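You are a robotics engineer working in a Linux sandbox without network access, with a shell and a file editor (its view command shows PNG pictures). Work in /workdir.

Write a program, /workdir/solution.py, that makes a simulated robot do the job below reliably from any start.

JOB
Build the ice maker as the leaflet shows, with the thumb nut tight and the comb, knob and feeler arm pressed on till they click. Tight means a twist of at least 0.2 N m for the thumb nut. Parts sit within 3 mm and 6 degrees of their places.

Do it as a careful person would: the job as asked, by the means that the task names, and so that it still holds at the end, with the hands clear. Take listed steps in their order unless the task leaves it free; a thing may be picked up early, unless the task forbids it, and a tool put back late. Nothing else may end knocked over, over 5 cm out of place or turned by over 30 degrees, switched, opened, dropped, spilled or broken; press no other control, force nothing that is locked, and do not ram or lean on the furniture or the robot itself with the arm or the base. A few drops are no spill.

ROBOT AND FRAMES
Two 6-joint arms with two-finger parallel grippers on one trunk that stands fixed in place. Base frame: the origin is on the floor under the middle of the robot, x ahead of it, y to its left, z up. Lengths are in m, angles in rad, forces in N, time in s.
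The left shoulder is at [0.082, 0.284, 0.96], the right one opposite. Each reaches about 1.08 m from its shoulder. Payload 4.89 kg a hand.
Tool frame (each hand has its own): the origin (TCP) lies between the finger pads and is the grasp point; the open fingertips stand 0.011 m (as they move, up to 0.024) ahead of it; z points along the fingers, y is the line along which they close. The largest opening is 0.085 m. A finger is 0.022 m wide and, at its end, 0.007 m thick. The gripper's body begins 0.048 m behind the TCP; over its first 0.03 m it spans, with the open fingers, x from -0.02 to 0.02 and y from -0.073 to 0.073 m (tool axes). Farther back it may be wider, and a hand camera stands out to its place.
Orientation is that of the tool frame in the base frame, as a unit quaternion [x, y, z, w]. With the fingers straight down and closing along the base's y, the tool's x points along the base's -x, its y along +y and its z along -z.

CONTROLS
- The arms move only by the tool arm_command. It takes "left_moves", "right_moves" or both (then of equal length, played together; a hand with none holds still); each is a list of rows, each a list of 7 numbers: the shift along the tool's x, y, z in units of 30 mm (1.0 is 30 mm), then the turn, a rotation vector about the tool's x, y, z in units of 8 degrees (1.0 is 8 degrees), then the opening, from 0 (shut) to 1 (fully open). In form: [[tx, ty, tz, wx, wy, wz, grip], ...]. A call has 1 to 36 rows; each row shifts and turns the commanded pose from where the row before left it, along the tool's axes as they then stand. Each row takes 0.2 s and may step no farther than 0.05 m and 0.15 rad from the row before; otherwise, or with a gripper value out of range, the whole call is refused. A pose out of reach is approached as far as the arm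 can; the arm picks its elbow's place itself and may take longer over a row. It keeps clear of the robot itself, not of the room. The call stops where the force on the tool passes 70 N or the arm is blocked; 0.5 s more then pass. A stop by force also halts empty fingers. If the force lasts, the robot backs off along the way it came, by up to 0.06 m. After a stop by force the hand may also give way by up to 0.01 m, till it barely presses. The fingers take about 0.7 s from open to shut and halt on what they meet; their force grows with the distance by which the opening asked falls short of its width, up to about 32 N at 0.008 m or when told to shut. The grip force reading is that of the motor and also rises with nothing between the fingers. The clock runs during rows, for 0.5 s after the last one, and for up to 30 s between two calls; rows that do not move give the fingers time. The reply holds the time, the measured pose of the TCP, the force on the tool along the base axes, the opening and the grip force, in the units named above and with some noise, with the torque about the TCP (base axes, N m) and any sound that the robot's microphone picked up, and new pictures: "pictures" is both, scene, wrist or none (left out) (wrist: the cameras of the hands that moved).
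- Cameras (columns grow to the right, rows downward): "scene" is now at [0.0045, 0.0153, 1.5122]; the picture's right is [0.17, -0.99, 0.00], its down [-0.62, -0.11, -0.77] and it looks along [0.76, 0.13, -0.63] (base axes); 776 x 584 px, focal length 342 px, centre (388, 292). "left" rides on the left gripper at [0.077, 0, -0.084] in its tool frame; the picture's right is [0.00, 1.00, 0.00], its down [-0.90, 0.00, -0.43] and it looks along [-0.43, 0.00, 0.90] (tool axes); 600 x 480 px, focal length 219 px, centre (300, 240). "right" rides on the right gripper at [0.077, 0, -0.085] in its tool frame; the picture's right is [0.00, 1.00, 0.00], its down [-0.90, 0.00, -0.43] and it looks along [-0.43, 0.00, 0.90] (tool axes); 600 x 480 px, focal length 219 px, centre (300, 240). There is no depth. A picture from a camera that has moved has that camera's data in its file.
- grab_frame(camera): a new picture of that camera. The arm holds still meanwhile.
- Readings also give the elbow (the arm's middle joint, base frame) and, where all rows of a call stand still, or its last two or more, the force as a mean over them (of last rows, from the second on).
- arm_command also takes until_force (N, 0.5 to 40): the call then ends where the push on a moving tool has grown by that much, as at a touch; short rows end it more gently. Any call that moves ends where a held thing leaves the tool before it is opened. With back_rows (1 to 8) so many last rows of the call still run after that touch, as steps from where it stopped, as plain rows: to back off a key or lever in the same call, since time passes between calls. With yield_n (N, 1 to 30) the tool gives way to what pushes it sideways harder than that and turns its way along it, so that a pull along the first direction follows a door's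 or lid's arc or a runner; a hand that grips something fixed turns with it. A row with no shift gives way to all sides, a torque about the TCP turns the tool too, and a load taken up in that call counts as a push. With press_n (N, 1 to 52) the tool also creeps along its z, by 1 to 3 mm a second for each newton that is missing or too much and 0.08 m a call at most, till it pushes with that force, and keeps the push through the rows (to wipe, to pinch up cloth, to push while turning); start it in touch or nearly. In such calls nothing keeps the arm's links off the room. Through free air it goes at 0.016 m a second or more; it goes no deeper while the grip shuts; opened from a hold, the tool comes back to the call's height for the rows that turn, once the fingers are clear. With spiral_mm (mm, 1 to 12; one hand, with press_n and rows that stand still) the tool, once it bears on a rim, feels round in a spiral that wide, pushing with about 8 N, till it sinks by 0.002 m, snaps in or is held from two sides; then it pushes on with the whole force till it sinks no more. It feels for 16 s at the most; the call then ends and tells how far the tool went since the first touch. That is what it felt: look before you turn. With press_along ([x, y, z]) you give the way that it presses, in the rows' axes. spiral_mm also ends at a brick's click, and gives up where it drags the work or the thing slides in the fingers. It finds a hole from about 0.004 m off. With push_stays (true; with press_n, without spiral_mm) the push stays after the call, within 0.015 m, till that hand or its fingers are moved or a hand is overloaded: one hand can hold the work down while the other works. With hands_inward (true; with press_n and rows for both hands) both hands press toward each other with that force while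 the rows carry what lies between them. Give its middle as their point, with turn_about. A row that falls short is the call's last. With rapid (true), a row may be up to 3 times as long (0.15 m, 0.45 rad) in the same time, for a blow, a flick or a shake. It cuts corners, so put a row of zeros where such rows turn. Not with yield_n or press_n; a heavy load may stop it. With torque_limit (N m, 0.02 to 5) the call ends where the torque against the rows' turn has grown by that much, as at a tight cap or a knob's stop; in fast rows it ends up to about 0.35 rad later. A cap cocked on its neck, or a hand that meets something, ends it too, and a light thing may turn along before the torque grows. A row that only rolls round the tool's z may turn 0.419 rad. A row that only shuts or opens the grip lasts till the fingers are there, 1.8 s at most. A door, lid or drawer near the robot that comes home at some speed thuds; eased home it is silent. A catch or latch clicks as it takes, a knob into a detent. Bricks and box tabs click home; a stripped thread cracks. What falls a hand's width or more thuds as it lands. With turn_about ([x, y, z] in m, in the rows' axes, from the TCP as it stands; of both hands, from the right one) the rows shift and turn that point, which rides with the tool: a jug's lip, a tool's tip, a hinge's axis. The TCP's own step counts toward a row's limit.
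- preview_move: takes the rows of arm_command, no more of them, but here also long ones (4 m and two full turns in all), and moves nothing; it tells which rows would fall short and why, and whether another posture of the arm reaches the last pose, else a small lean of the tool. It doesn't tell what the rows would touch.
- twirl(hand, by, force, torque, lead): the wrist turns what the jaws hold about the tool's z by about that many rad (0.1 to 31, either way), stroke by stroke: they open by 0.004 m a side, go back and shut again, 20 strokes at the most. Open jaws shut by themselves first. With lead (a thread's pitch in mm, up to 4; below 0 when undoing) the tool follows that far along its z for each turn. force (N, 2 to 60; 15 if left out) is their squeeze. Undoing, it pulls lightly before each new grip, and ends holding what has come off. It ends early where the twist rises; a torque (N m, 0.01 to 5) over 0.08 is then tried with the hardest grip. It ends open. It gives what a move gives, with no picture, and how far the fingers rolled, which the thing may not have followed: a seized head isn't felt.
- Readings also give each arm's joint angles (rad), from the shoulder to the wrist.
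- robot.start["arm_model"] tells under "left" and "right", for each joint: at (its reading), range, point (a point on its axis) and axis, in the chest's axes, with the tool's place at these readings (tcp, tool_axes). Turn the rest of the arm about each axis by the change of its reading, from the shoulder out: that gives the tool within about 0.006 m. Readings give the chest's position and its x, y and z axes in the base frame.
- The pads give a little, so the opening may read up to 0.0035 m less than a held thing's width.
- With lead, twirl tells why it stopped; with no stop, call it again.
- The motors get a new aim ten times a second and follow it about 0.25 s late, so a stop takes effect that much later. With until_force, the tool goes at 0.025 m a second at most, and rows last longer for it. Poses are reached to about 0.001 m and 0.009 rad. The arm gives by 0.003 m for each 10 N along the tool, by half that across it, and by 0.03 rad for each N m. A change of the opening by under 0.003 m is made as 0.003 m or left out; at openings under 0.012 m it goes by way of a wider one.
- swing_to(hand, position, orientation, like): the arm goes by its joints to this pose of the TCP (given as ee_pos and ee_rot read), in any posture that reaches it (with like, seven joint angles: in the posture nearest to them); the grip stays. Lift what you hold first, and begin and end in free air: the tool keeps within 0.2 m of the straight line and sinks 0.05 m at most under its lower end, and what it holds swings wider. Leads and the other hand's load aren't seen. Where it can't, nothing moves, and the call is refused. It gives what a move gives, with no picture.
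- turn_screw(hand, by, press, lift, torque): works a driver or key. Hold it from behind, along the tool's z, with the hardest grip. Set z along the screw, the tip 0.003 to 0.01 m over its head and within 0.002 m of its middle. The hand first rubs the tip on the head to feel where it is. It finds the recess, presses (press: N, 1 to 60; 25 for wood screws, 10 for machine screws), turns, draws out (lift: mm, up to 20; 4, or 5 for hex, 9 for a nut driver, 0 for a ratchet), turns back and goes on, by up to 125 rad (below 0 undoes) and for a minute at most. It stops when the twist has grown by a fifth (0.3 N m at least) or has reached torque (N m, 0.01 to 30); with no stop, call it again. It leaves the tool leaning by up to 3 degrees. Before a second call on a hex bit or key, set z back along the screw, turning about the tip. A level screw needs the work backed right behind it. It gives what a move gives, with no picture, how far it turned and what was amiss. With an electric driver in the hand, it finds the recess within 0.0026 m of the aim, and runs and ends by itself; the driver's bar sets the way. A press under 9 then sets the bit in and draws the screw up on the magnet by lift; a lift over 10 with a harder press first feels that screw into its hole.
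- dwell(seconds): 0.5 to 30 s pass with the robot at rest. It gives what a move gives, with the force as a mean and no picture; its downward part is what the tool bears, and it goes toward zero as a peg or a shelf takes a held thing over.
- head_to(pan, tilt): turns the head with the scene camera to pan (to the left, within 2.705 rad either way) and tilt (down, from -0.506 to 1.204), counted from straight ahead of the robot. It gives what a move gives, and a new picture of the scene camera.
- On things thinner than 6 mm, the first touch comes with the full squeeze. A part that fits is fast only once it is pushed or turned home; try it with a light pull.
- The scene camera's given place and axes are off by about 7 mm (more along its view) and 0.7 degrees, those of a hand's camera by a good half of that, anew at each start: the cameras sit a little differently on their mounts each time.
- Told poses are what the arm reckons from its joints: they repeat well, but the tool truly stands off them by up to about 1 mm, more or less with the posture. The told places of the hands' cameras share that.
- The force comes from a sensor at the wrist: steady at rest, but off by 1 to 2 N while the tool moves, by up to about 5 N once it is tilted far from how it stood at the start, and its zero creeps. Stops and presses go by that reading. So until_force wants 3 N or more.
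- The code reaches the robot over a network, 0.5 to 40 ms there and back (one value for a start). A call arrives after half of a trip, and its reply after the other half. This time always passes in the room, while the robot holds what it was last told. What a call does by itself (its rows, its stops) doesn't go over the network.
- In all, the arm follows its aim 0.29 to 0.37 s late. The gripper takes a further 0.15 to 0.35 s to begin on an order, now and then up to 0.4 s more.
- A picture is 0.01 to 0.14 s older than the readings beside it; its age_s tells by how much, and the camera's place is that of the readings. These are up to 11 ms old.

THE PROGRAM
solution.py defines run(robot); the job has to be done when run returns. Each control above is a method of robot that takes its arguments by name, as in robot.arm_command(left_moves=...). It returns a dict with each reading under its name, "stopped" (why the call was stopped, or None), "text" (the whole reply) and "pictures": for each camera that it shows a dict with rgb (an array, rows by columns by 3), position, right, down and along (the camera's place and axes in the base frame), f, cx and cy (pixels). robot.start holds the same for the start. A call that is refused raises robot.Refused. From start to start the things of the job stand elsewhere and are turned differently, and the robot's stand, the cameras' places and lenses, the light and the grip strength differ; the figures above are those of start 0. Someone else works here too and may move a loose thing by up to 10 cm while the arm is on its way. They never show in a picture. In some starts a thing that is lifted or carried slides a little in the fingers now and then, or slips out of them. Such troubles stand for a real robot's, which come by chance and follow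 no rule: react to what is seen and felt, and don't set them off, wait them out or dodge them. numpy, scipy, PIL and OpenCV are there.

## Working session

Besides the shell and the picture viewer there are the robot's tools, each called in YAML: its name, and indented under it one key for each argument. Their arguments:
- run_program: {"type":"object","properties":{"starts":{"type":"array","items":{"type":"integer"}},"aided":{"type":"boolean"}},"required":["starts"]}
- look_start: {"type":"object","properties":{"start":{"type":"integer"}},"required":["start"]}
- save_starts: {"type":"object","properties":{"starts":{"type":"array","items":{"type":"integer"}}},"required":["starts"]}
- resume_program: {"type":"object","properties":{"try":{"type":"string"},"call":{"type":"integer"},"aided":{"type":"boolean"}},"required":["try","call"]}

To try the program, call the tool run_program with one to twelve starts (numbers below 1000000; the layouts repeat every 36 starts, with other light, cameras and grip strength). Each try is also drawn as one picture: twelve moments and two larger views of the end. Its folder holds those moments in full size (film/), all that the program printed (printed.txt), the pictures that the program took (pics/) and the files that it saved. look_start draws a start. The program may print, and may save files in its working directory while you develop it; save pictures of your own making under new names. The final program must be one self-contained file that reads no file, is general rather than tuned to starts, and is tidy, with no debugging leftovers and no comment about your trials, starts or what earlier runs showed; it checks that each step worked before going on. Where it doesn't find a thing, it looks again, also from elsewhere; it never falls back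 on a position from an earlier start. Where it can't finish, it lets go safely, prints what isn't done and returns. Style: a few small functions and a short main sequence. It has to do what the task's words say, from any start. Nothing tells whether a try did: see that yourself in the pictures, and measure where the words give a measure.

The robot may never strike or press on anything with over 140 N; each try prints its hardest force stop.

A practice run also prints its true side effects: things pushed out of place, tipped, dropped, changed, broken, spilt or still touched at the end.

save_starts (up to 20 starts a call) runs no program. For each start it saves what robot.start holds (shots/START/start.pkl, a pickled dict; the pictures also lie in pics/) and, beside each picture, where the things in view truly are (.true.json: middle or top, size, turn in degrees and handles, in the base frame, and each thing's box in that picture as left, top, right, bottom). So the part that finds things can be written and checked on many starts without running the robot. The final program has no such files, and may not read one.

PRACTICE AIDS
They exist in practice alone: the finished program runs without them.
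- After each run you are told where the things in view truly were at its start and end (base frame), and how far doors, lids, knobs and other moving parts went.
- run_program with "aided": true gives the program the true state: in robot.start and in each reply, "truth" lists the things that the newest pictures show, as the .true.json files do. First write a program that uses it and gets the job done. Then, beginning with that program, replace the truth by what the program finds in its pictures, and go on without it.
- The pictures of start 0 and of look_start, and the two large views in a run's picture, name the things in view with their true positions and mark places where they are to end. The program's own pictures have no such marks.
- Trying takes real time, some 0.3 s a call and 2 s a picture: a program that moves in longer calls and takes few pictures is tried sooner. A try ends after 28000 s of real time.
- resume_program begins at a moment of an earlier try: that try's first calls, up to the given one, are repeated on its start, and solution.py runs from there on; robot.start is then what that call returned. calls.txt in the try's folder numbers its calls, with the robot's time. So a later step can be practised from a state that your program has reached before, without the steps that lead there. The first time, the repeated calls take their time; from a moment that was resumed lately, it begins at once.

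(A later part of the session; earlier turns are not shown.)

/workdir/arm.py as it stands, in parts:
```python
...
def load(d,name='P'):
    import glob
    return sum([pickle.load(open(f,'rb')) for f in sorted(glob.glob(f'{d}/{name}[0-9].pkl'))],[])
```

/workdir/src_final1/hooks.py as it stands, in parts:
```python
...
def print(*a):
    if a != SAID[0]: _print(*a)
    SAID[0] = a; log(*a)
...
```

```bash
cd /workdir && md5sum solution.py sol.py && ls runs | tail -8 && for s in 126 127 128 129 130 131; do echo "== $s"; cat runs/055_start$s/printed.txt; grep -ciE "click|snap" runs/055_start$s/calls.txt; done; sed -n 1,5p runs/055_start126/calls.txt
```

```text
28dd3caca4d0d0fffd8e832065767cc7  solution.py
28dd3caca4d0d0fffd8e832065767cc7  sol.py
053_start31
054_start2
055_start126
055_start127
055_start128
055_start129
055_start130
055_start131
== 126
Trouble: the stripper comb has been moved.
0
== 127
0
== 128
0
== 129
Trouble: the thermostat has turned in the fingers.
0
== 130
0
== 131
0
1 2.1 s arm_command
2 5.2 s arm_command
3 6.1 s arm_command
4 8.0 s arm_command
5 8.8 s arm_command
```

View /workdir/runs/055_start131/film.png

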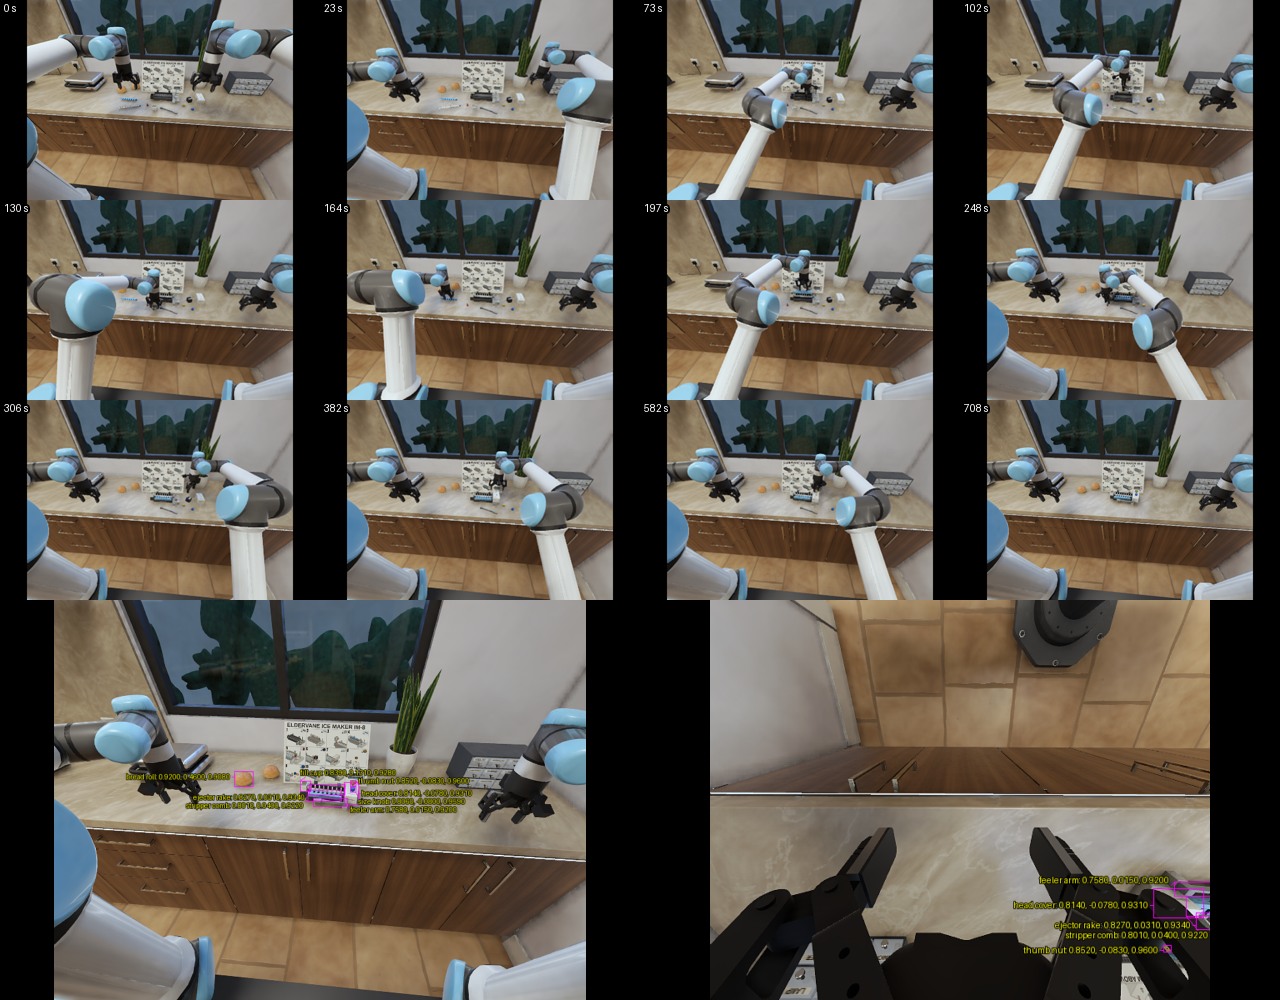

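run_program:
  starts: [132,133,134,135,136,137]

```text
start 132: the program ran to its end; ended at 1030 s after 381 calls; force stops 0; side effects: none; picture: runs/056_start132/film.png
truly, at the start (base frame, m): ejector rake middle [0.674, 0.351, 0.9], turned 106.0 degrees; fill cup middle [0.686, 0.128, 0.908], turned -115.0 degrees; mold thermostat middle [0.947, 0.248, 0.893], turned 1.0 degrees; drive module middle [0.872, -0.223, 0.91], turned 158.0 degrees; head cover middle [0.757, -0.318, 0.905], turned -84.0 degrees; stripper comb middle [0.782, 0.448, 0.893], turned -63.0 degrees; thumb nut middle [0.683, 0.065, 0.893], turned 110.0 degrees; size knob middle [0.803, -0.179, 0.892], turned -98.0 degrees; feeler arm middle [0.682, -0.092, 0.894], turned -86.0 degrees
truly, at the end (base frame, m): ejector rake middle [0.823, 0.033, 0.934], turned -98.0 degrees; fill cup middle [0.837, 0.133, 0.928], turned -98.0 degrees; head cover middle [0.807, -0.075, 0.931], turned -98.0 degrees; stripper comb middle [0.797, 0.043, 0.922], turned -98.0 degrees; thumb nut middle [0.845, -0.081, 0.96], turned 99.0 degrees; size knob middle [0.798, -0.077, 0.959], turned -107.0 degrees; feeler arm middle [0.753, 0.019, 0.92], turned -98.0 degrees; bread roll middle [0.92, 0.46, 0.908]
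truly, parts that move: sandwich press switch turns from -7 (shut) to 7 (open) degrees: -7 at the start, -7 to -7 on the way, -7 at the end; relay drawer slides from 0 (shut) to 110 (open) mm: 0 at the start, 0 to 0 on the way, 0 at the end; door switch drawer slides from 0 (shut) to 110 (open) mm: 0 at the start, 0 to 0 on the way, 0 at the end; union drawer slides from 0 (shut) to 110 (open) mm: 0 at the start, 0 to 0 on the way, 0 at the end; overload drawer slides from 0 (shut) to 110 (open) mm: -0 at the start, -0 to -0 on the way, -0 at the end; o-ring drawer slides from 0 (shut) to 110 (open) mm: 0 at the start, 0 to 0 on the way, 0 at the end
Trouble: the drive module has slipped out of the fingers.
Trouble: the drive module has slipped out of the fingers.

start 133: the program ran to its end; ended at 676 s after 281 calls; force stops 0; side effects: none; picture: runs/056_start133/film.png
truly, at the start (base frame, m): ejector rake middle [0.665, 0.322, 0.9], turned -91.0 degrees; fill cup middle [0.717, 0.219, 0.908], turned 100.0 degrees; mold thermostat middle [0.751, 0.272, 0.893], turned 62.0 degrees; drive module middle [0.756, -0.202, 0.91], turned -28.0 degrees; head cover middle [0.707, -0.313, 0.905], turned -89.0 degrees; stripper comb middle [0.775, 0.402, 0.893], turned -5.0 degrees; thumb nut middle [0.893, -0.184, 0.893], turned -118.0 degrees; size knob middle [0.845, -0.202, 0.892], turned 162.0 degrees; feeler arm middle [0.81, 0.285, 0.894], turned -108.0 degrees
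truly, at the end (base frame, m): ejector rake middle [0.789, 0.021, 0.934], turned -81.0 degrees; fill cup middle [0.773, 0.121, 0.928], turned -81.0 degrees; head cover middle [0.806, -0.087, 0.931], turned -81.0 degrees; stripper comb middle [0.762, 0.023, 0.922], turned -81.0 degrees; thumb nut middle [0.844, -0.081, 0.96], turned -134.0 degrees; size knob middle [0.799, -0.091, 0.959], turned 148.0 degrees; feeler arm middle [0.727, -0.013, 0.92], turned -81.0 degrees; bread roll middle [0.92, 0.46, 0.908]
truly, parts that move: sandwich press switch turns from -7 (shut) to 7 (open) degrees: -7 at the start, -7 to -7 on the way, -7 at the end; relay drawer slides from 0 (shut) to 110 (open) mm: 0 at the start, 0 to 0 on the way, 0 at the end; door switch drawer slides from 0 (shut) to 110 (open) mm: 0 at the start, 0 to 0 on the way, 0 at the end; union drawer slides from 0 (shut) to 110 (open) mm: 0 at the start, 0 to 0 on the way, 0 at the end; overload drawer slides from 0 (shut) to 110 (open) mm: -0 at the start, -0 to -0 on the way, -0 at the end

start 134: the program ran to its end; ended at 688 s after 311 calls; force stops 0; side effects: none; picture: runs/056_start134/film.png
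truly, at the start (base frame, m): ejector rake middle [0.82, 0.212, 0.9], turned 81.0 degrees; fill cup middle [0.893, 0.168, 0.908], turned 130.0 degrees; mold thermostat middle [0.741, 0.286, 0.893], turned 148.0 degrees; drive module middle [0.725, -0.264, 0.91], turned 44.0 degrees; head cover middle [0.856, -0.395, 0.905], turned -116.0 degrees; stripper comb middle [0.663, 0.14, 0.893], turned -101.0 degrees; thumb nut middle [0.796, -0.302, 0.893], turned -139.0 degrees; size knob middle [0.719, -0.199, 0.892], turned -67.0 degrees; feeler arm middle [0.664, -0.033, 0.894], turned -122.0 degrees
truly, at the end (base frame, m): ejector rake middle [0.834, -0.072, 0.934], turned -90.0 degrees; fill cup middle [0.834, 0.029, 0.928], turned -90.0 degrees; mold thermostat middle [0.798, -0.182, 0.919], turned 89.0 degrees; head cover middle [0.834, -0.182, 0.931], turned -90.0 degrees; stripper comb middle [0.807, -0.066, 0.922], turned -90.0 degrees; thumb nut middle [0.872, -0.182, 0.96], turned -162.0 degrees; size knob middle [0.826, -0.185, 0.959], turned -69.0 degrees; feeler arm middle [0.767, -0.096, 0.92], turned -90.0 degrees; sandwich press switch middle [0.879, 0.65, 0.913], turned to -7.0 degrees (shut -7.0, open 7.0)
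truly, parts that move: sandwich press plate turns from 0 (shut) to 100 (open) degrees: -0 at the start, -0 to -0 on the way, -0 at the end; sandwich press switch turns from -7 (shut) to 7 (open) degrees: -7 at the start, -7 to -7 on the way, -7 at the end; relay drawer slides from 0 (shut) to 110 (open) mm: 0 at the start, 0 to 0 on the way, 0 at the end; door switch drawer slides from 0 (shut) to 110 (open) mm: 0 at the start, 0 to 0 on the way, 0 at the end; union drawer slides from 0 (shut) to 110 (open) mm: 0 at the start, 0 to 0 on the way, 0 at the end
Trouble: the drive module has been moved.

start 135: the program ran to its end; ended at 671 s after 277 calls; force stops 0; side effects: none; picture: runs/056_start135/film.png
truly, at the start (base frame, m): ejector rake middle [0.645, 0.296, 0.9], turned 80.0 degrees; fill cup middle [0.846, 0.308, 0.908], turned -175.0 degrees; drive module middle [0.737, -0.109, 0.91], turned 77.0 degrees; head cover middle [0.753, -0.251, 0.905], turned -75.0 degrees; stripper comb middle [0.713, 0.47, 0.893], turned -102.0 degrees; thumb nut middle [0.684, -0.07, 0.893], turned -179.0 degrees; size knob middle [0.866, -0.042, 0.892], turned -11.0 degrees; feeler arm middle [0.617, 0.058, 0.894], turned 32.0 degrees; ice mold middle [0.774, 0.12, 0.926], turned -90.0 degrees
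truly, at the end (base frame, m): ejector rake middle [0.787, 0.126, 0.934], turned -91.0 degrees; fill cup middle [0.789, 0.227, 0.928], turned -91.0 degrees; drive module middle [0.788, 0.018, 0.936], turned -92.0 degrees; head cover middle [0.784, 0.017, 0.931], turned -91.0 degrees; stripper comb middle [0.76, 0.133, 0.922], turned -91.0 degrees; thumb nut middle [0.822, 0.015, 0.96], turned -175.0 degrees; size knob middle [0.776, 0.013, 0.959], turned 0.0 degrees; feeler arm middle [0.719, 0.104, 0.92], turned -91.0 degrees; bread roll middle [0.87, 0.56, 0.908]; start relay middle [0.943, -0.552, 1.025], turned -90.0 degrees; door switch middle [0.939, -0.554, 0.966], turned -89.0 degrees
truly, parts that move: relay drawer slides from 0 (shut) to 110 (open) mm: 0 at the start, 0 to 0 on the way, 0 at the end; door switch drawer slides from 0 (shut) to 110 (open) mm: 0 at the start, 0 to 0 on the way, 0 at the end; union drawer slides from 0 (shut) to 110 (open) mm: 0 at the start, 0 to 0 on the way, 0 at the end; overload drawer slides from 0 (shut) to 110 (open) mm: -0 at the start, -0 to -0 on the way, -0 at the end

start 136: the program ran to its end; ended at 1004 s after 391 calls; force stops 0; side effects: none; picture: runs/056_start136/film.png
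truly, at the start (base frame, m): ejector rake middle [0.8, 0.222, 0.9], turned -30.0 degrees; fill cup middle [0.793, 0.13, 0.908], turned 173.0 degrees; mold thermostat middle [0.717, 0.063, 0.893], turned 31.0 degrees; drive module middle [0.781, -0.299, 0.91], turned 2.0 degrees; head cover middle [0.849, -0.425, 0.905], turned -56.0 degrees; stripper comb middle [0.639, 0.228, 0.893], turned 69.0 degrees; thumb nut middle [0.851, -0.27, 0.893], turned 81.0 degrees; size knob middle [0.72, -0.297, 0.892], turned -79.0 degrees; feeler arm middle [0.701, -0.065, 0.894], turned -75.0 degrees; ice mold middle [0.824, -0.079, 0.926], turned -90.0 degrees
truly, at the end (base frame, m): ejector rake middle [0.85, -0.069, 0.934], turned -95.0 degrees; fill cup middle [0.86, 0.031, 0.928], turned -95.0 degrees; mold thermostat middle [0.804, -0.176, 0.919], turned 84.0 degrees; drive module middle [0.844, -0.177, 0.936], turned -95.0 degrees; head cover middle [0.841, -0.178, 0.931], turned -95.0 degrees; stripper comb middle [0.824, -0.061, 0.922], turned -95.0 degrees; thumb nut middle [0.878, -0.182, 0.96], turned 25.0 degrees; size knob middle [0.832, -0.181, 0.959], turned -75.0 degrees; feeler arm middle [0.782, -0.087, 0.92], turned -95.0 degrees; sandwich press switch middle [0.879, 0.65, 0.913], turned to -7.0 degrees (shut -7.0, open 7.0)
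truly, parts that move: sandwich press plate turns from 0 (shut) to 100 (open) degrees: -0 at the start, -0 to -0 on the way, -0 at the end; sandwich press switch turns from -7 (shut) to 7 (open) degrees: -7 at the start, -7 to -7 on the way, -7 at the end; relay drawer slides from 0 (shut) to 110 (open) mm: 0 at the start, 0 to 0 on the way, 0 at the end; door switch drawer slides from 0 (shut) to 110 (open) mm: 0 at the start, 0 to 0 on the way, 0 at the end; union drawer slides from 0 (shut) to 110 (open) mm: 0 at the start, 0 to 0 on the way, 0 at the end
Trouble: the stripper comb is not seen in its place.

start 137: the program ran to its end; ended at 772 s after 351 calls; force stops 0; side effects: none; picture: runs/056_start137/film.png
truly, at the start (base frame, m): ejector rake middle [0.731, 0.234, 0.9], turned -85.0 degrees; fill cup middle [0.783, 0.104, 0.908], turned -82.0 degrees; mold thermostat middle [0.778, 0.047, 0.893], turned -61.0 degrees; drive module middle [0.938, -0.293, 0.91], turned -119.0 degrees; head cover middle [0.751, -0.409, 0.905], turned -86.0 degrees; stripper comb middle [0.951, 0.211, 0.893], turned -90.0 degrees; thumb nut middle [0.81, -0.263, 0.893], turned -84.0 degrees; size knob middle [0.853, -0.282, 0.892], turned -168.0 degrees; feeler arm middle [0.744, -0.145, 0.894], turned 70.0 degrees
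truly, at the end (base frame, m): ejector rake middle [0.849, -0.057, 0.934], turned -90.0 degrees; fill cup middle [0.849, 0.044, 0.928], turned -90.0 degrees; mold thermostat middle [0.814, -0.167, 0.919], turned -89.0 degrees; head cover middle [0.849, -0.167, 0.931], turned -90.0 degrees; stripper comb middle [0.822, -0.051, 0.922], turned -90.0 degrees; thumb nut middle [0.887, -0.167, 0.96], turned -104.0 degrees; size knob middle [0.842, -0.169, 0.959], turned -160.0 degrees; feeler arm middle [0.782, -0.081, 0.92], turned -90.0 degrees
truly, parts that move: sandwich press plate turns from 0 (shut) to 100 (open) degrees: -0 at the start, -0 to -0 on the way, -0 at the end; sandwich press switch turns from -7 (shut) to 7 (open) degrees: -7 at the start, -7 to -7 on the way, -7 at the end
Trouble: the fill cup has been moved.
```

```bash
cd /workdir && ls runs/056_start132 && ls runs/056_start132/pics | wc -l && ls runs/056_start132/pics | head -8 && cat > chk_end.py <<'E'
import numpy as np
D={
126:dict(rake=(835,-71,934,-90),cup=(837,30,928,-90),th=(798,-180,919,-90),cover=(834,-181,931,-90),comb=(809,-65,922,-90),nut=(873,-181,960),knob=(827,-184,959),feeler=(768,-94,920,-90)),
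127:dict(rake=(809,52,934,-93),cup=(815,153,928,-92),cover=(803,-58,931,-93),comb=(783,60,922,-93),nut=(841,-60,960),knob=(795,-60,959),feeler=(741,32,920,-93)),
128:dict(rake=(817,-122,934,-91),cup=(818,-21,928,-90),th=(779,-231,919,-92),cover=(815,-232,931,-91),comb=(790,-115,922,-91),nut=(853,-232,960),knob=(808,-235,959),feeler=(749,-145,920,-91)),
129:dict(rake=(799,72,934,-91),cup=(801,173,928,-91),cover=(797,-37,931,-91),comb=(772,79,922,-91),nut=(835,-38,960),knob=(789,-40,959),feeler=(731,50,920,-91)),
130:dict(rake=(817,-22,934,-91),cup=(819,80,928,-91),th=(778,-130,919,-89),cover=(814,-131,931,-91),comb=(790,-15,922,-91),nut=(852,-132,960),knob=(806,-134,959),feeler=(749,-44,920,-91)),
131:dict(rake=(827,31,934,-97),cup=(839,131,928,-97),cover=(814,-78,931,-97),comb=(801,40,922,-97),nut=(852,-83,960),knob=(806,-80,959),feeler=(758,15,920,-97)),
132:dict(rake=(823,33,934,-98),cup=(837,133,928,-98),cover=(807,-75,931,-98),comb=(797,43,922,-98),nut=(845,-81,960),knob=(798,-77,959),feeler=(753,19,920,-98)),
133:dict(rake=(789,21,934,-81),cup=(773,121,928,-81),cover=(806,-87,931,-81),comb=(762,23,922,-81),nut=(844,-81,960),knob=(799,-91,959),feeler=(727,-13,920,-81)),
134:dict(rake=(834,-72,934,-90),cup=(834,29,928,-90),th=(798,-182,919,89),cover=(834,-182,931,-90),comb=(807,-66,922,-90),nut=(872,-182,960),knob=(826,-185,959),feeler=(767,-96,920,-90)),
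135:dict(rake=(787,126,934,-91),cup=(789,227,928,-91),mod=(788,18,936,-92),cover=(784,17,931,-91),comb=(760,133,922,-91),nut=(822,15,960),knob=(776,13,959),feeler=(719,104,920,-91)),
136:dict(rake=(850,-69,934,-95),cup=(860,31,928,-95),th=(804,-176,919,84),mod=(844,-177,936,-95),cover=(841,-178,931,-95),comb=(824,-61,922,-95),nut=(878,-182,960),knob=(832,-181,959),feeler=(782,-87,920,-95)),
137:dict(rake=(849,-57,934,-90),cup=(849,44,928,-90),th=(814,-167,919,-89),cover=(849,-167,931,-90),comb=(822,-51,922,-90),nut=(887,-167,960),knob=(842,-169,959),feeler=(782,-81,920,-90))}
W=dict(rake=(11,8,934),cup=(11,110,928),comb=(-15,14,922),th=(-25,-102,919),mod=(15,-100,936),cover=(11,-102,931),nut=(49,-102,960),knob=(3,-104,959),feeler=(-56,-15,920))
for s,d in D.items():
    a=np.array([W[k] for k in d],float); b=np.array([v[:3] for v in d.values()],float)
    A=a[:,0]+1j*a[:,1]; B=b[:,0]+1j*b[:,1]
    r=((B-B.mean())*np.conj(A-A.mean())).sum(); r/=abs(r)
    e=np.hypot(abs(B-B.mean()-r*(A-A.mean())),b[:,2]-a[:,2]); yaw=np.degrees(np.angle(r))
    m=B.mean()-r*A.mean()
    da=max(abs((v[3]+90-yaw+90)%180-90) for v in d.values() if len(v)>3)
    print(s,'mold',round(m.real),round(m.imag),'turn %.1f'%yaw,'worst mm %.1f'%e.max(),'worst deg %.1f'%da)
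E
python3 chk_end.py
```

```text
calls.txt
film
film.png
pics
printed.txt
solution.py
186
000_left.json
000_left.png
000_right.json
000_right.png
000_scene.json
000_scene.png
004_left.json
004_left.png
126 mold 824 -79 turn -0.5 worst mm 1.0 worst deg 0.5
127 mold 798 44 turn -3.2 worst mm 0.9 worst deg 1.2
128 mold 805 -130 turn -0.7 worst mm 1.2 worst deg 1.3
129 mold 788 64 turn -1.0 worst mm 1.3 worst deg 0.0
130 mold 805 -29 turn -1.3 worst mm 0.8 worst deg 2.3
131 mold 815 24 turn -6.7 worst mm 0.9 worst deg 0.3
132 mold 810 27 turn -8.1 worst mm 1.0 worst deg 0.1
133 mold 779 11 turn 9.2 worst mm 0.8 worst deg 0.2
134 mold 823 -80 turn 0.1 worst mm 0.9 worst deg 1.1
135 mold 775 118 turn -1.3 worst mm 1.2 worst deg 0.7
136 mold 839 -76 turn -5.2 worst mm 1.3 worst deg 0.8
137 mold 838 -65 turn 0.3 worst mm 1.0 worst deg 0.7
```

View /workdir/runs/056_start132/film.png

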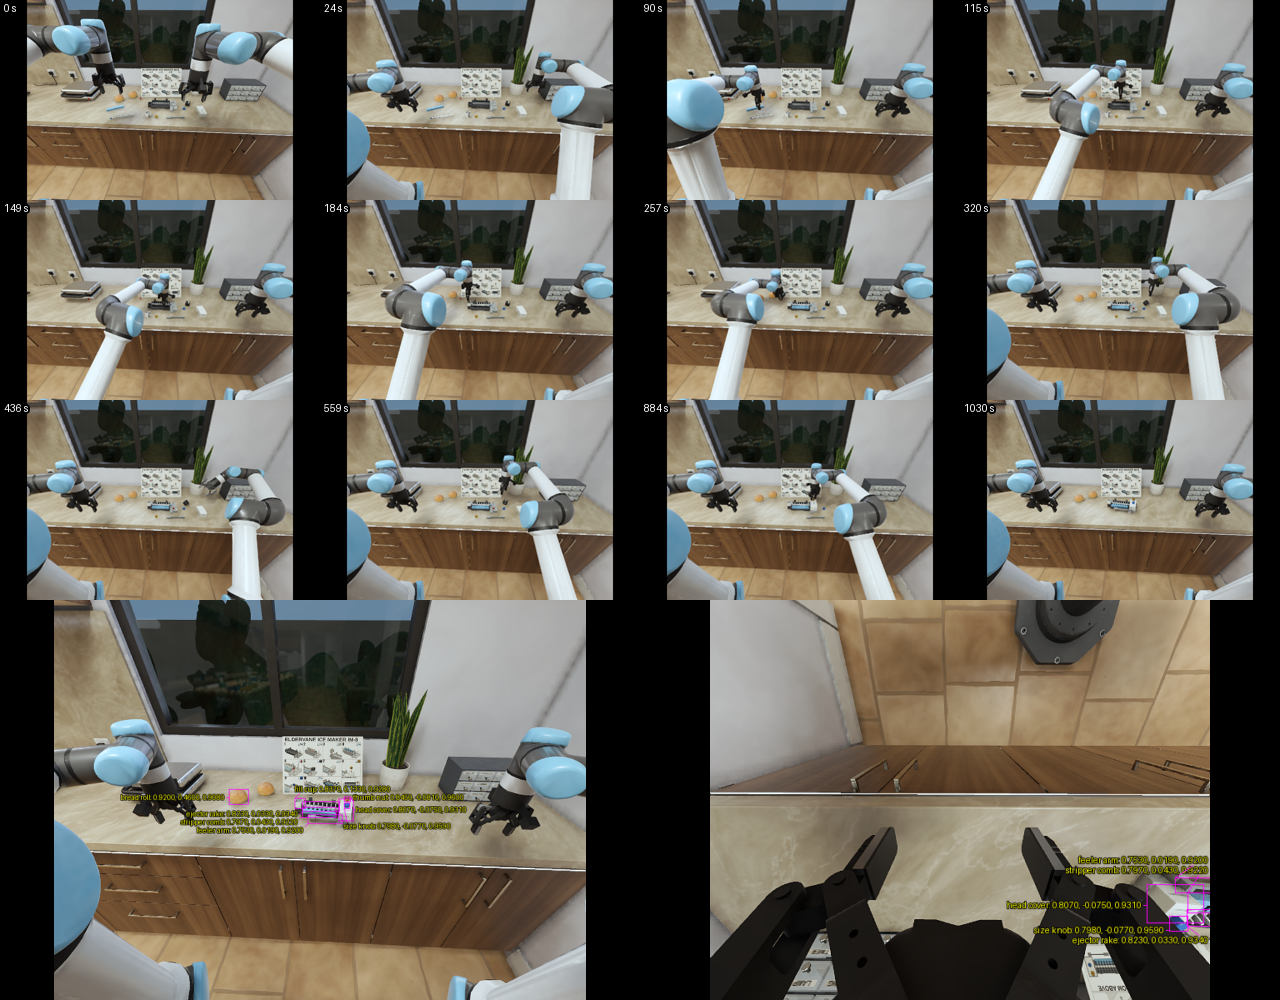

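```bash
cd /workdir && cat runs/056_start132/pics/004_left.json && cat > sheet_end.py <<'E'
import sys,glob,json,numpy as np,cv2,os
run,lo,hi,out=sys.argv[1],int(sys.argv[2]),int(sys.argv[3]),sys.argv[4]
fs=[f for f in sorted(glob.glob(f'runs/{run}/pics/*.png')) if lo<=int(os.path.basename(f)[:3])<=hi and 'scene' not in f]
ims=[]
for f in fs:
    im=cv2.imread(f)[60:400,130:470]; im=cv2.resize(im,(260,260),interpolation=cv2.INTER_AREA)
    cv2.putText(im,os.path.basename(f)[:5],(3,16),0,0.55,(0,255,255),2); ims.append(im)
while len(ims)%6: ims.append(0*ims[0])
cv2.imwrite(out,np.vstack([np.hstack(ims[i:i+6]) for i in range(0,len(ims),6)]))
print(len(fs))
E
python3 sheet_end.py 056_start136 70 200 /tmp/s136.png; ls runs/056_start136/pics/*.png | xargs -n1 basename | tr '\n' ' '
```

```text
{"position": [0.7438, 0.3996, 1.1594], "right": [-0.0016, 1.0, 0.0012], "down": [0.9031, 0.0009, 0.4295], "along": [0.4295, 0.0018, -0.9031], "f": 218.7, "cx": 300.0, "cy": 240.0, "age_s": 0.031}27
000_left.png 000_right.png 000_scene.png 004_left.png 006_left.png 009_left.png 013_right.png 016_right.png 018_right.png 023_left.png 026_left.png 039_left.png 053_right.png 055_right.png 067_right.png 069_right.png 076_right.png 080_left.png 083_left.png 089_left.png 091_left.png 098_left.png 102_right.png 104_right.png 112_right.png 114_right.png 119_right.png 125_right.png 130_right.png 134_right.png 137_right.png 141_right.png 144_right.png 148_right.png 152_left.png 154_left.png 166_left.png 181_right.png 184_right.png 188_right.png 192_left.png 194_left.png 199_left.png 214_right.png 218_right.png 221_right.png 225_right.png 227_right.png 237_right.png 239_right.png 250_right.png 252_right.png 262_right.png 264_right.png 267_right.png 276_right.png 278_right.png 284_right.png 286_right.png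 288_right.png 294_right.png 296_right.png 305_right.png 307_right.png 310_right.png 316_right.png 318_right.png 326_right.png 328_right.png 331_right.png 339_right.png 341_right.png 349_right.png 351_right.png 365_right.png 368_right.png 370_right.png 375_right.png 377_right.png 383_right.png 385_right.png 395_right.png 397_right.png 400_right.png 405_right.png 407_right.png 419_right.png 421_right.png 431_right.png 
```

View /tmp/s136.png

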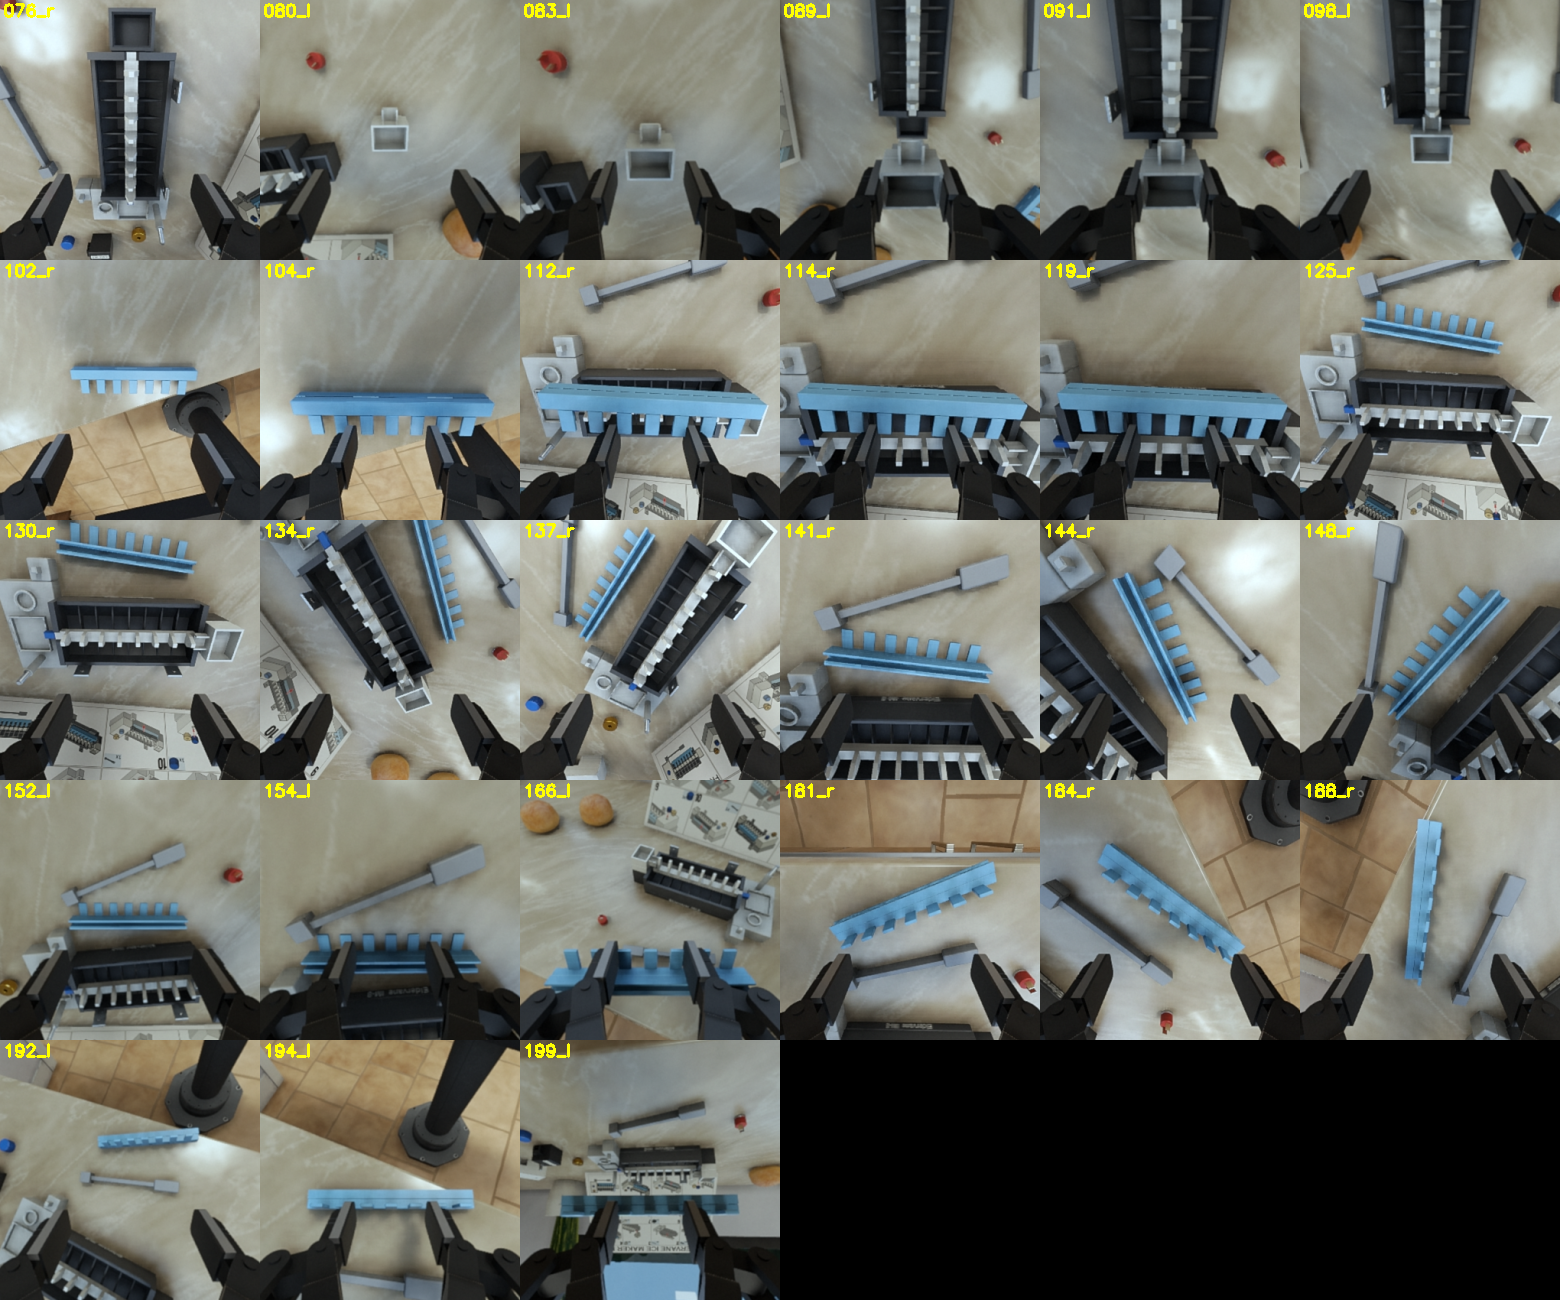

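```bash
cd /workdir && python3 - <<'E'
import cv2,numpy as np,json
r='runs/056_start136/pics/'
ims=[]
for n in ('104_right','112_right','114_right','119_right'):
    im=cv2.imread(r+n+'.png')[150:350,130:470]; im=cv2.resize(im,None,fx=2.3,fy=2.3,interpolation=cv2.INTER_CUBIC)
    cv2.putText(im,n,(3,20),0,0.7,(0,255,255),2); ims.append(im); print(n,json.load(open(r+n+'.json')))
cv2.imwrite('/tmp/c136.png',np.vstack([np.hstack(ims[:2]),np.hstack(ims[2:])]))
E
sed -n 92,120p runs/056_start136/calls.txt; cat mkx.py; cat rs; cat src/hooks.py | head -80
```

```text
104_right {'position': [0.7011, 0.2049, 1.0146], 'right': [-0.35, -0.9367, -0.0042], 'down': [-0.8438, 0.3134, 0.4356], 'along': [-0.4067, 0.1559, -0.9002], 'f': 218.7, 'cx': 300.0, 'cy': 240.0, 'age_s': 0.033}
112_right {'position': [0.7422, -0.0656, 1.1035], 'right': [-0.0111, 1.0, 0.0023], 'down': [0.9053, 0.0091, 0.4248], 'along': [0.4247, 0.0068, -0.9053], 'f': 218.7, 'cx': 300.0, 'cy': 240.0, 'age_s': 0.054}
114_right {'position': [0.7405, -0.0648, 1.0455], 'right': [-0.0023, 1.0, 0.0009], 'down': [0.903, 0.0017, 0.4297], 'along': [0.4297, 0.0018, -0.903], 'f': 218.7, 'cx': 300.0, 'cy': 240.0, 'age_s': 0.041}
119_right {'position': [0.7482, -0.0652, 1.04], 'right': [-0.0042, 1.0, 0.001], 'down': [0.9025, 0.0034, 0.4305], 'along': [0.4305, 0.0027, -0.9025], 'f': 218.7, 'cx': 300.0, 'cy': 240.0, 'age_s': 0.026}
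92 214.5 s arm_command
93 215.3 s arm_command
94 216.9 s arm_command
95 217.7 s arm_command
96 222.4 s arm_command
97 223.7 s arm_command
98 225.3 s arm_command
99 226.6 s arm_command
100 227.4 s arm_command
101 228.4 s arm_command
102 229.3 s arm_command
103 230.5 s arm_command
104 231.4 s arm_command
105 232.2 s arm_command
106 235.5 s arm_command
107 236.4 s arm_command
108 237.3 s arm_command
109 242.4 s arm_command
110 243.2 s arm_command
111 244.1 s arm_command
112 277.3 s arm_command
113 280.3 s arm_command
114 281.1 s arm_command
115 284.4 s arm_command
116 287.4 s arm_command
117 288.3 s arm_command
118 293.3 s arm_command
119 296.3 s arm_command
120 297.2 s arm_command
# python mkx.py RUN CALL file.py : dev solution that restores the state saved at/before CALL
import sys,pickle,base64,os
run,call,fn=sys.argv[1],int(sys.argv[2]),sys.argv[3]
S=pickle.load(open(f'/workdir/runs/{run}/state.pkl','rb')); k=max(k for k in S if k<=call); print('state of call',k)
os.system('./mk.sh dev empty.py')
open('solution.py','a').write('''
import base64
SAVED=pickle.loads(base64.b64decode(%r)); PN={p.name:p for p in (MOLD,*STEPS)}
def restore(robot):
    arms=[]
    for side,(mount,opening,load,held) in zip(('left','right'),SAVED['arms']):
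        globals()['calibrate']=lambda p,m=mount:m
        robot.start.setdefault('pictures',{}); robot.start['pictures'].setdefault(side,None)
        a=Arm(robot,side); a.opening=opening if load else min(85,max(opening,a.width)); a.load=PN.get(load); a.held=held; arms.append(a)
    b=Bench(arms); b.where={PN[k]:T for k,T in SAVED['where'].items()}; b.built={PN[k]:T for k,T in SAVED['built'].items()}
    b.area=ConvexHull(SAVED['area']); b.back=SAVED['back']; NCALL[0]=%d
    return b
'''%(base64.b64encode(pickle.dumps(S[k])),call)+open(fn).read())
#!/bin/bash
# rs RUN CALL PART : resume build that hunts for PART and fits it
cd /workdir; cat > x6.py <<EOF
def told(r,self,part,near):
    t=LAST[0].get('truth'); t=t['things'] if isinstance(t,dict) else t or []
    for x in t:
        if x['name'].endswith(part.name): log('  TRUTH',x['name'],x['centre'],'tilt',x.get('tilt'),'| found',None if part not in self.where else (carry(self.where[part],part.shape.middle).round(),round(tilt_of(self.where[part]))))
spy(Bench,'hunt',after=told)
def run(robot):
    b=restore(robot); b.free_hands()
    try:
        b.hunt($3,flat($4,$5,885)); b.persist($3)
    except Mishap as e: print('FAILED',e)
EOF
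python mkx.py $1 $2 x6.py


# ======================================================================= DEV HOOKS
import pickle, time, sys
np.set_printoptions(suppress=True, linewidth=220, precision=2)
LOGF = open('log.txt', 'w'); NV = [0]; NCALL = [-2]; LAST = [None]
_print = print
def log(*a): _print(*a, file=LOGF, flush=True)
SAID = [None]
def print(*a):
    if a != SAID[0]: _print(*a)
    SAID[0] = a; log(*a)
def show(T): return None if T is None else np.r_[T[:3, 3], turn_of(T)].round(2)
KNOWN = ('stopped', 'text', 'time', 'pictures', 'truth', 'arm_model')
_note = Arm.note
def note(self, r):
    _note(self, r); NCALL[0] += 1; LAST[0] = r
    extra = {k: v for k, v in r.items() if k not in KNOWN and not k.startswith(('left', 'right', 'chest', 'head', 'stopped'))}
    log('    %d' % NCALL[0], self.side[0], r['time'], self.tool[:3, 3].round(1), self.angles(self.tool).round(1), 'w%.1f/%.0f' % (self.width, r[self.side + '_grasp_force']), 'F', self.force, 'T', r[self.side + '_torque'], (r["stopped"] or "")[:110], extra or "")
    return r
Arm.note = note
_vinit = View.__init__
def vinit(self, picture, tcp, mount, width):
    _vinit(self, picture, tcp, mount, width); self.n = NV[0]; NV[0] += 1
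    p = dict(picture); p['rgb'] = cv2.imencode('.png', p['rgb'])[1]; p['truth'] = (LAST[0] or {}).get('truth')
    with open('views%d.pkl' % (self.n // 60), 'ab') as f: pickle.dump((p, np.array(tcp), mount, width), f)
    log('  view', self.n)
View.__init__ = vinit
def spy(owner, name, before=None, after=None):
    fn = getattr(owner, name) if owner else globals()[name]
    def wrapped(*a, **k):
        if before: before(*a, **k)
        r = fn(*a, **k)
        if after: after(r, *a, **k)
        return r
    setattr(owner, name, wrapped) if owner else globals().__setitem__(name, wrapped)
def nm(a): return [x.name if isinstance(x, Part) else x.side if isinstance(x, Arm) else (x.arm.side, x.cost, show(x.tool)) if isinstance(x, Hold) else show(x) if isinstance(x, np.ndarray) else repr(x) for x in a]
for n_ in ('survey', 'put_in', 'pick', 'set_down', 'insert', 'press', 'tighten', 'free_hands', 'hunt', 'shift'):
    spy(Bench, n_, lambda self, *a, n_=n_, **k: log('==' + n_, NCALL[0], *nm(a)))
STATE = {}
def snap(self, *a, **k):
    STATE[NCALL[0]] = dict(where={p.name: T for p, T in self.where.items()}, built={p.name: T for p, T in self.built.items()}, area=None if self.area is None else self.area.points, back=self.back,
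                           arms=[(a.mount, a.opening, a.load and a.load.name, a.held) for a in self.arms])
    pickle.dump(STATE, open('state.pkl', 'wb'))
for n_ in ('put_in', 'press', 'tighten', 'free_hands', 'insert', 'survey'): spy(Bench, n_, snap)
spy(None, 'detect', after=lambda r, part, *a, **k: log(' detect', part.name, len(r), *[(show(T), round(tilt_of(T))) for T in r[:1]]))
B4 = [None, None]
def sight_after(r, self, part, view):
    T = self.where[part]; log(' sight', part.name, round(merit_of(part, T, [view], self.around(part)), 2), 'd', show(inv(B4[0]) @ T), show(T))
    with open('sight.pkl', 'ab') as f: pickle.dump((view.n, part.name, B4[0], T, [(NAME[s], S) for s, S in self.around(part)]), f)
NAME = {p.shape: p.name for p in (MOLD, *STEPS)}
spy(Bench, 'sight', lambda self, part, *a: B4.__setitem__(0, self.where[part]), sight_after)
def measure_after(r, self, arm):
    shape, T = arm.load.shape, r.tool @ arm.held; a = pose((0, 0, 20))
    log(' held', arm.load.name, round(likeness(shape, T, [r], self.around(arm.load)), 2), 'd', show(inv(a) @ arm.held @ inv(B4[1]) @ a), show(T))
    with open('held.pkl', 'ab') as f: pickle.dump((r.n, arm.load.name, B4[1], arm.held, [(NAME[s], S) for s, S in self.around(arm.load)]), f)
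spy(Bench, 'measure', lambda self, arm: B4.__setitem__(1, arm.held), measure_after)
spy(Arm, 'lower', after=lambda r, self, goal, *a: log(' lowered', self.load and self.load.name, round(self.height_over(goal), 2), show(inv(goal) @ self.tool @ self.held)))

spy(Bench, 'in_seat', after=lambda r, self, part, seat, views, proud: log(' in_seat', part.name, round(float(r), 2), len(views)))
spy(Bench, 'hunt', snap)
```

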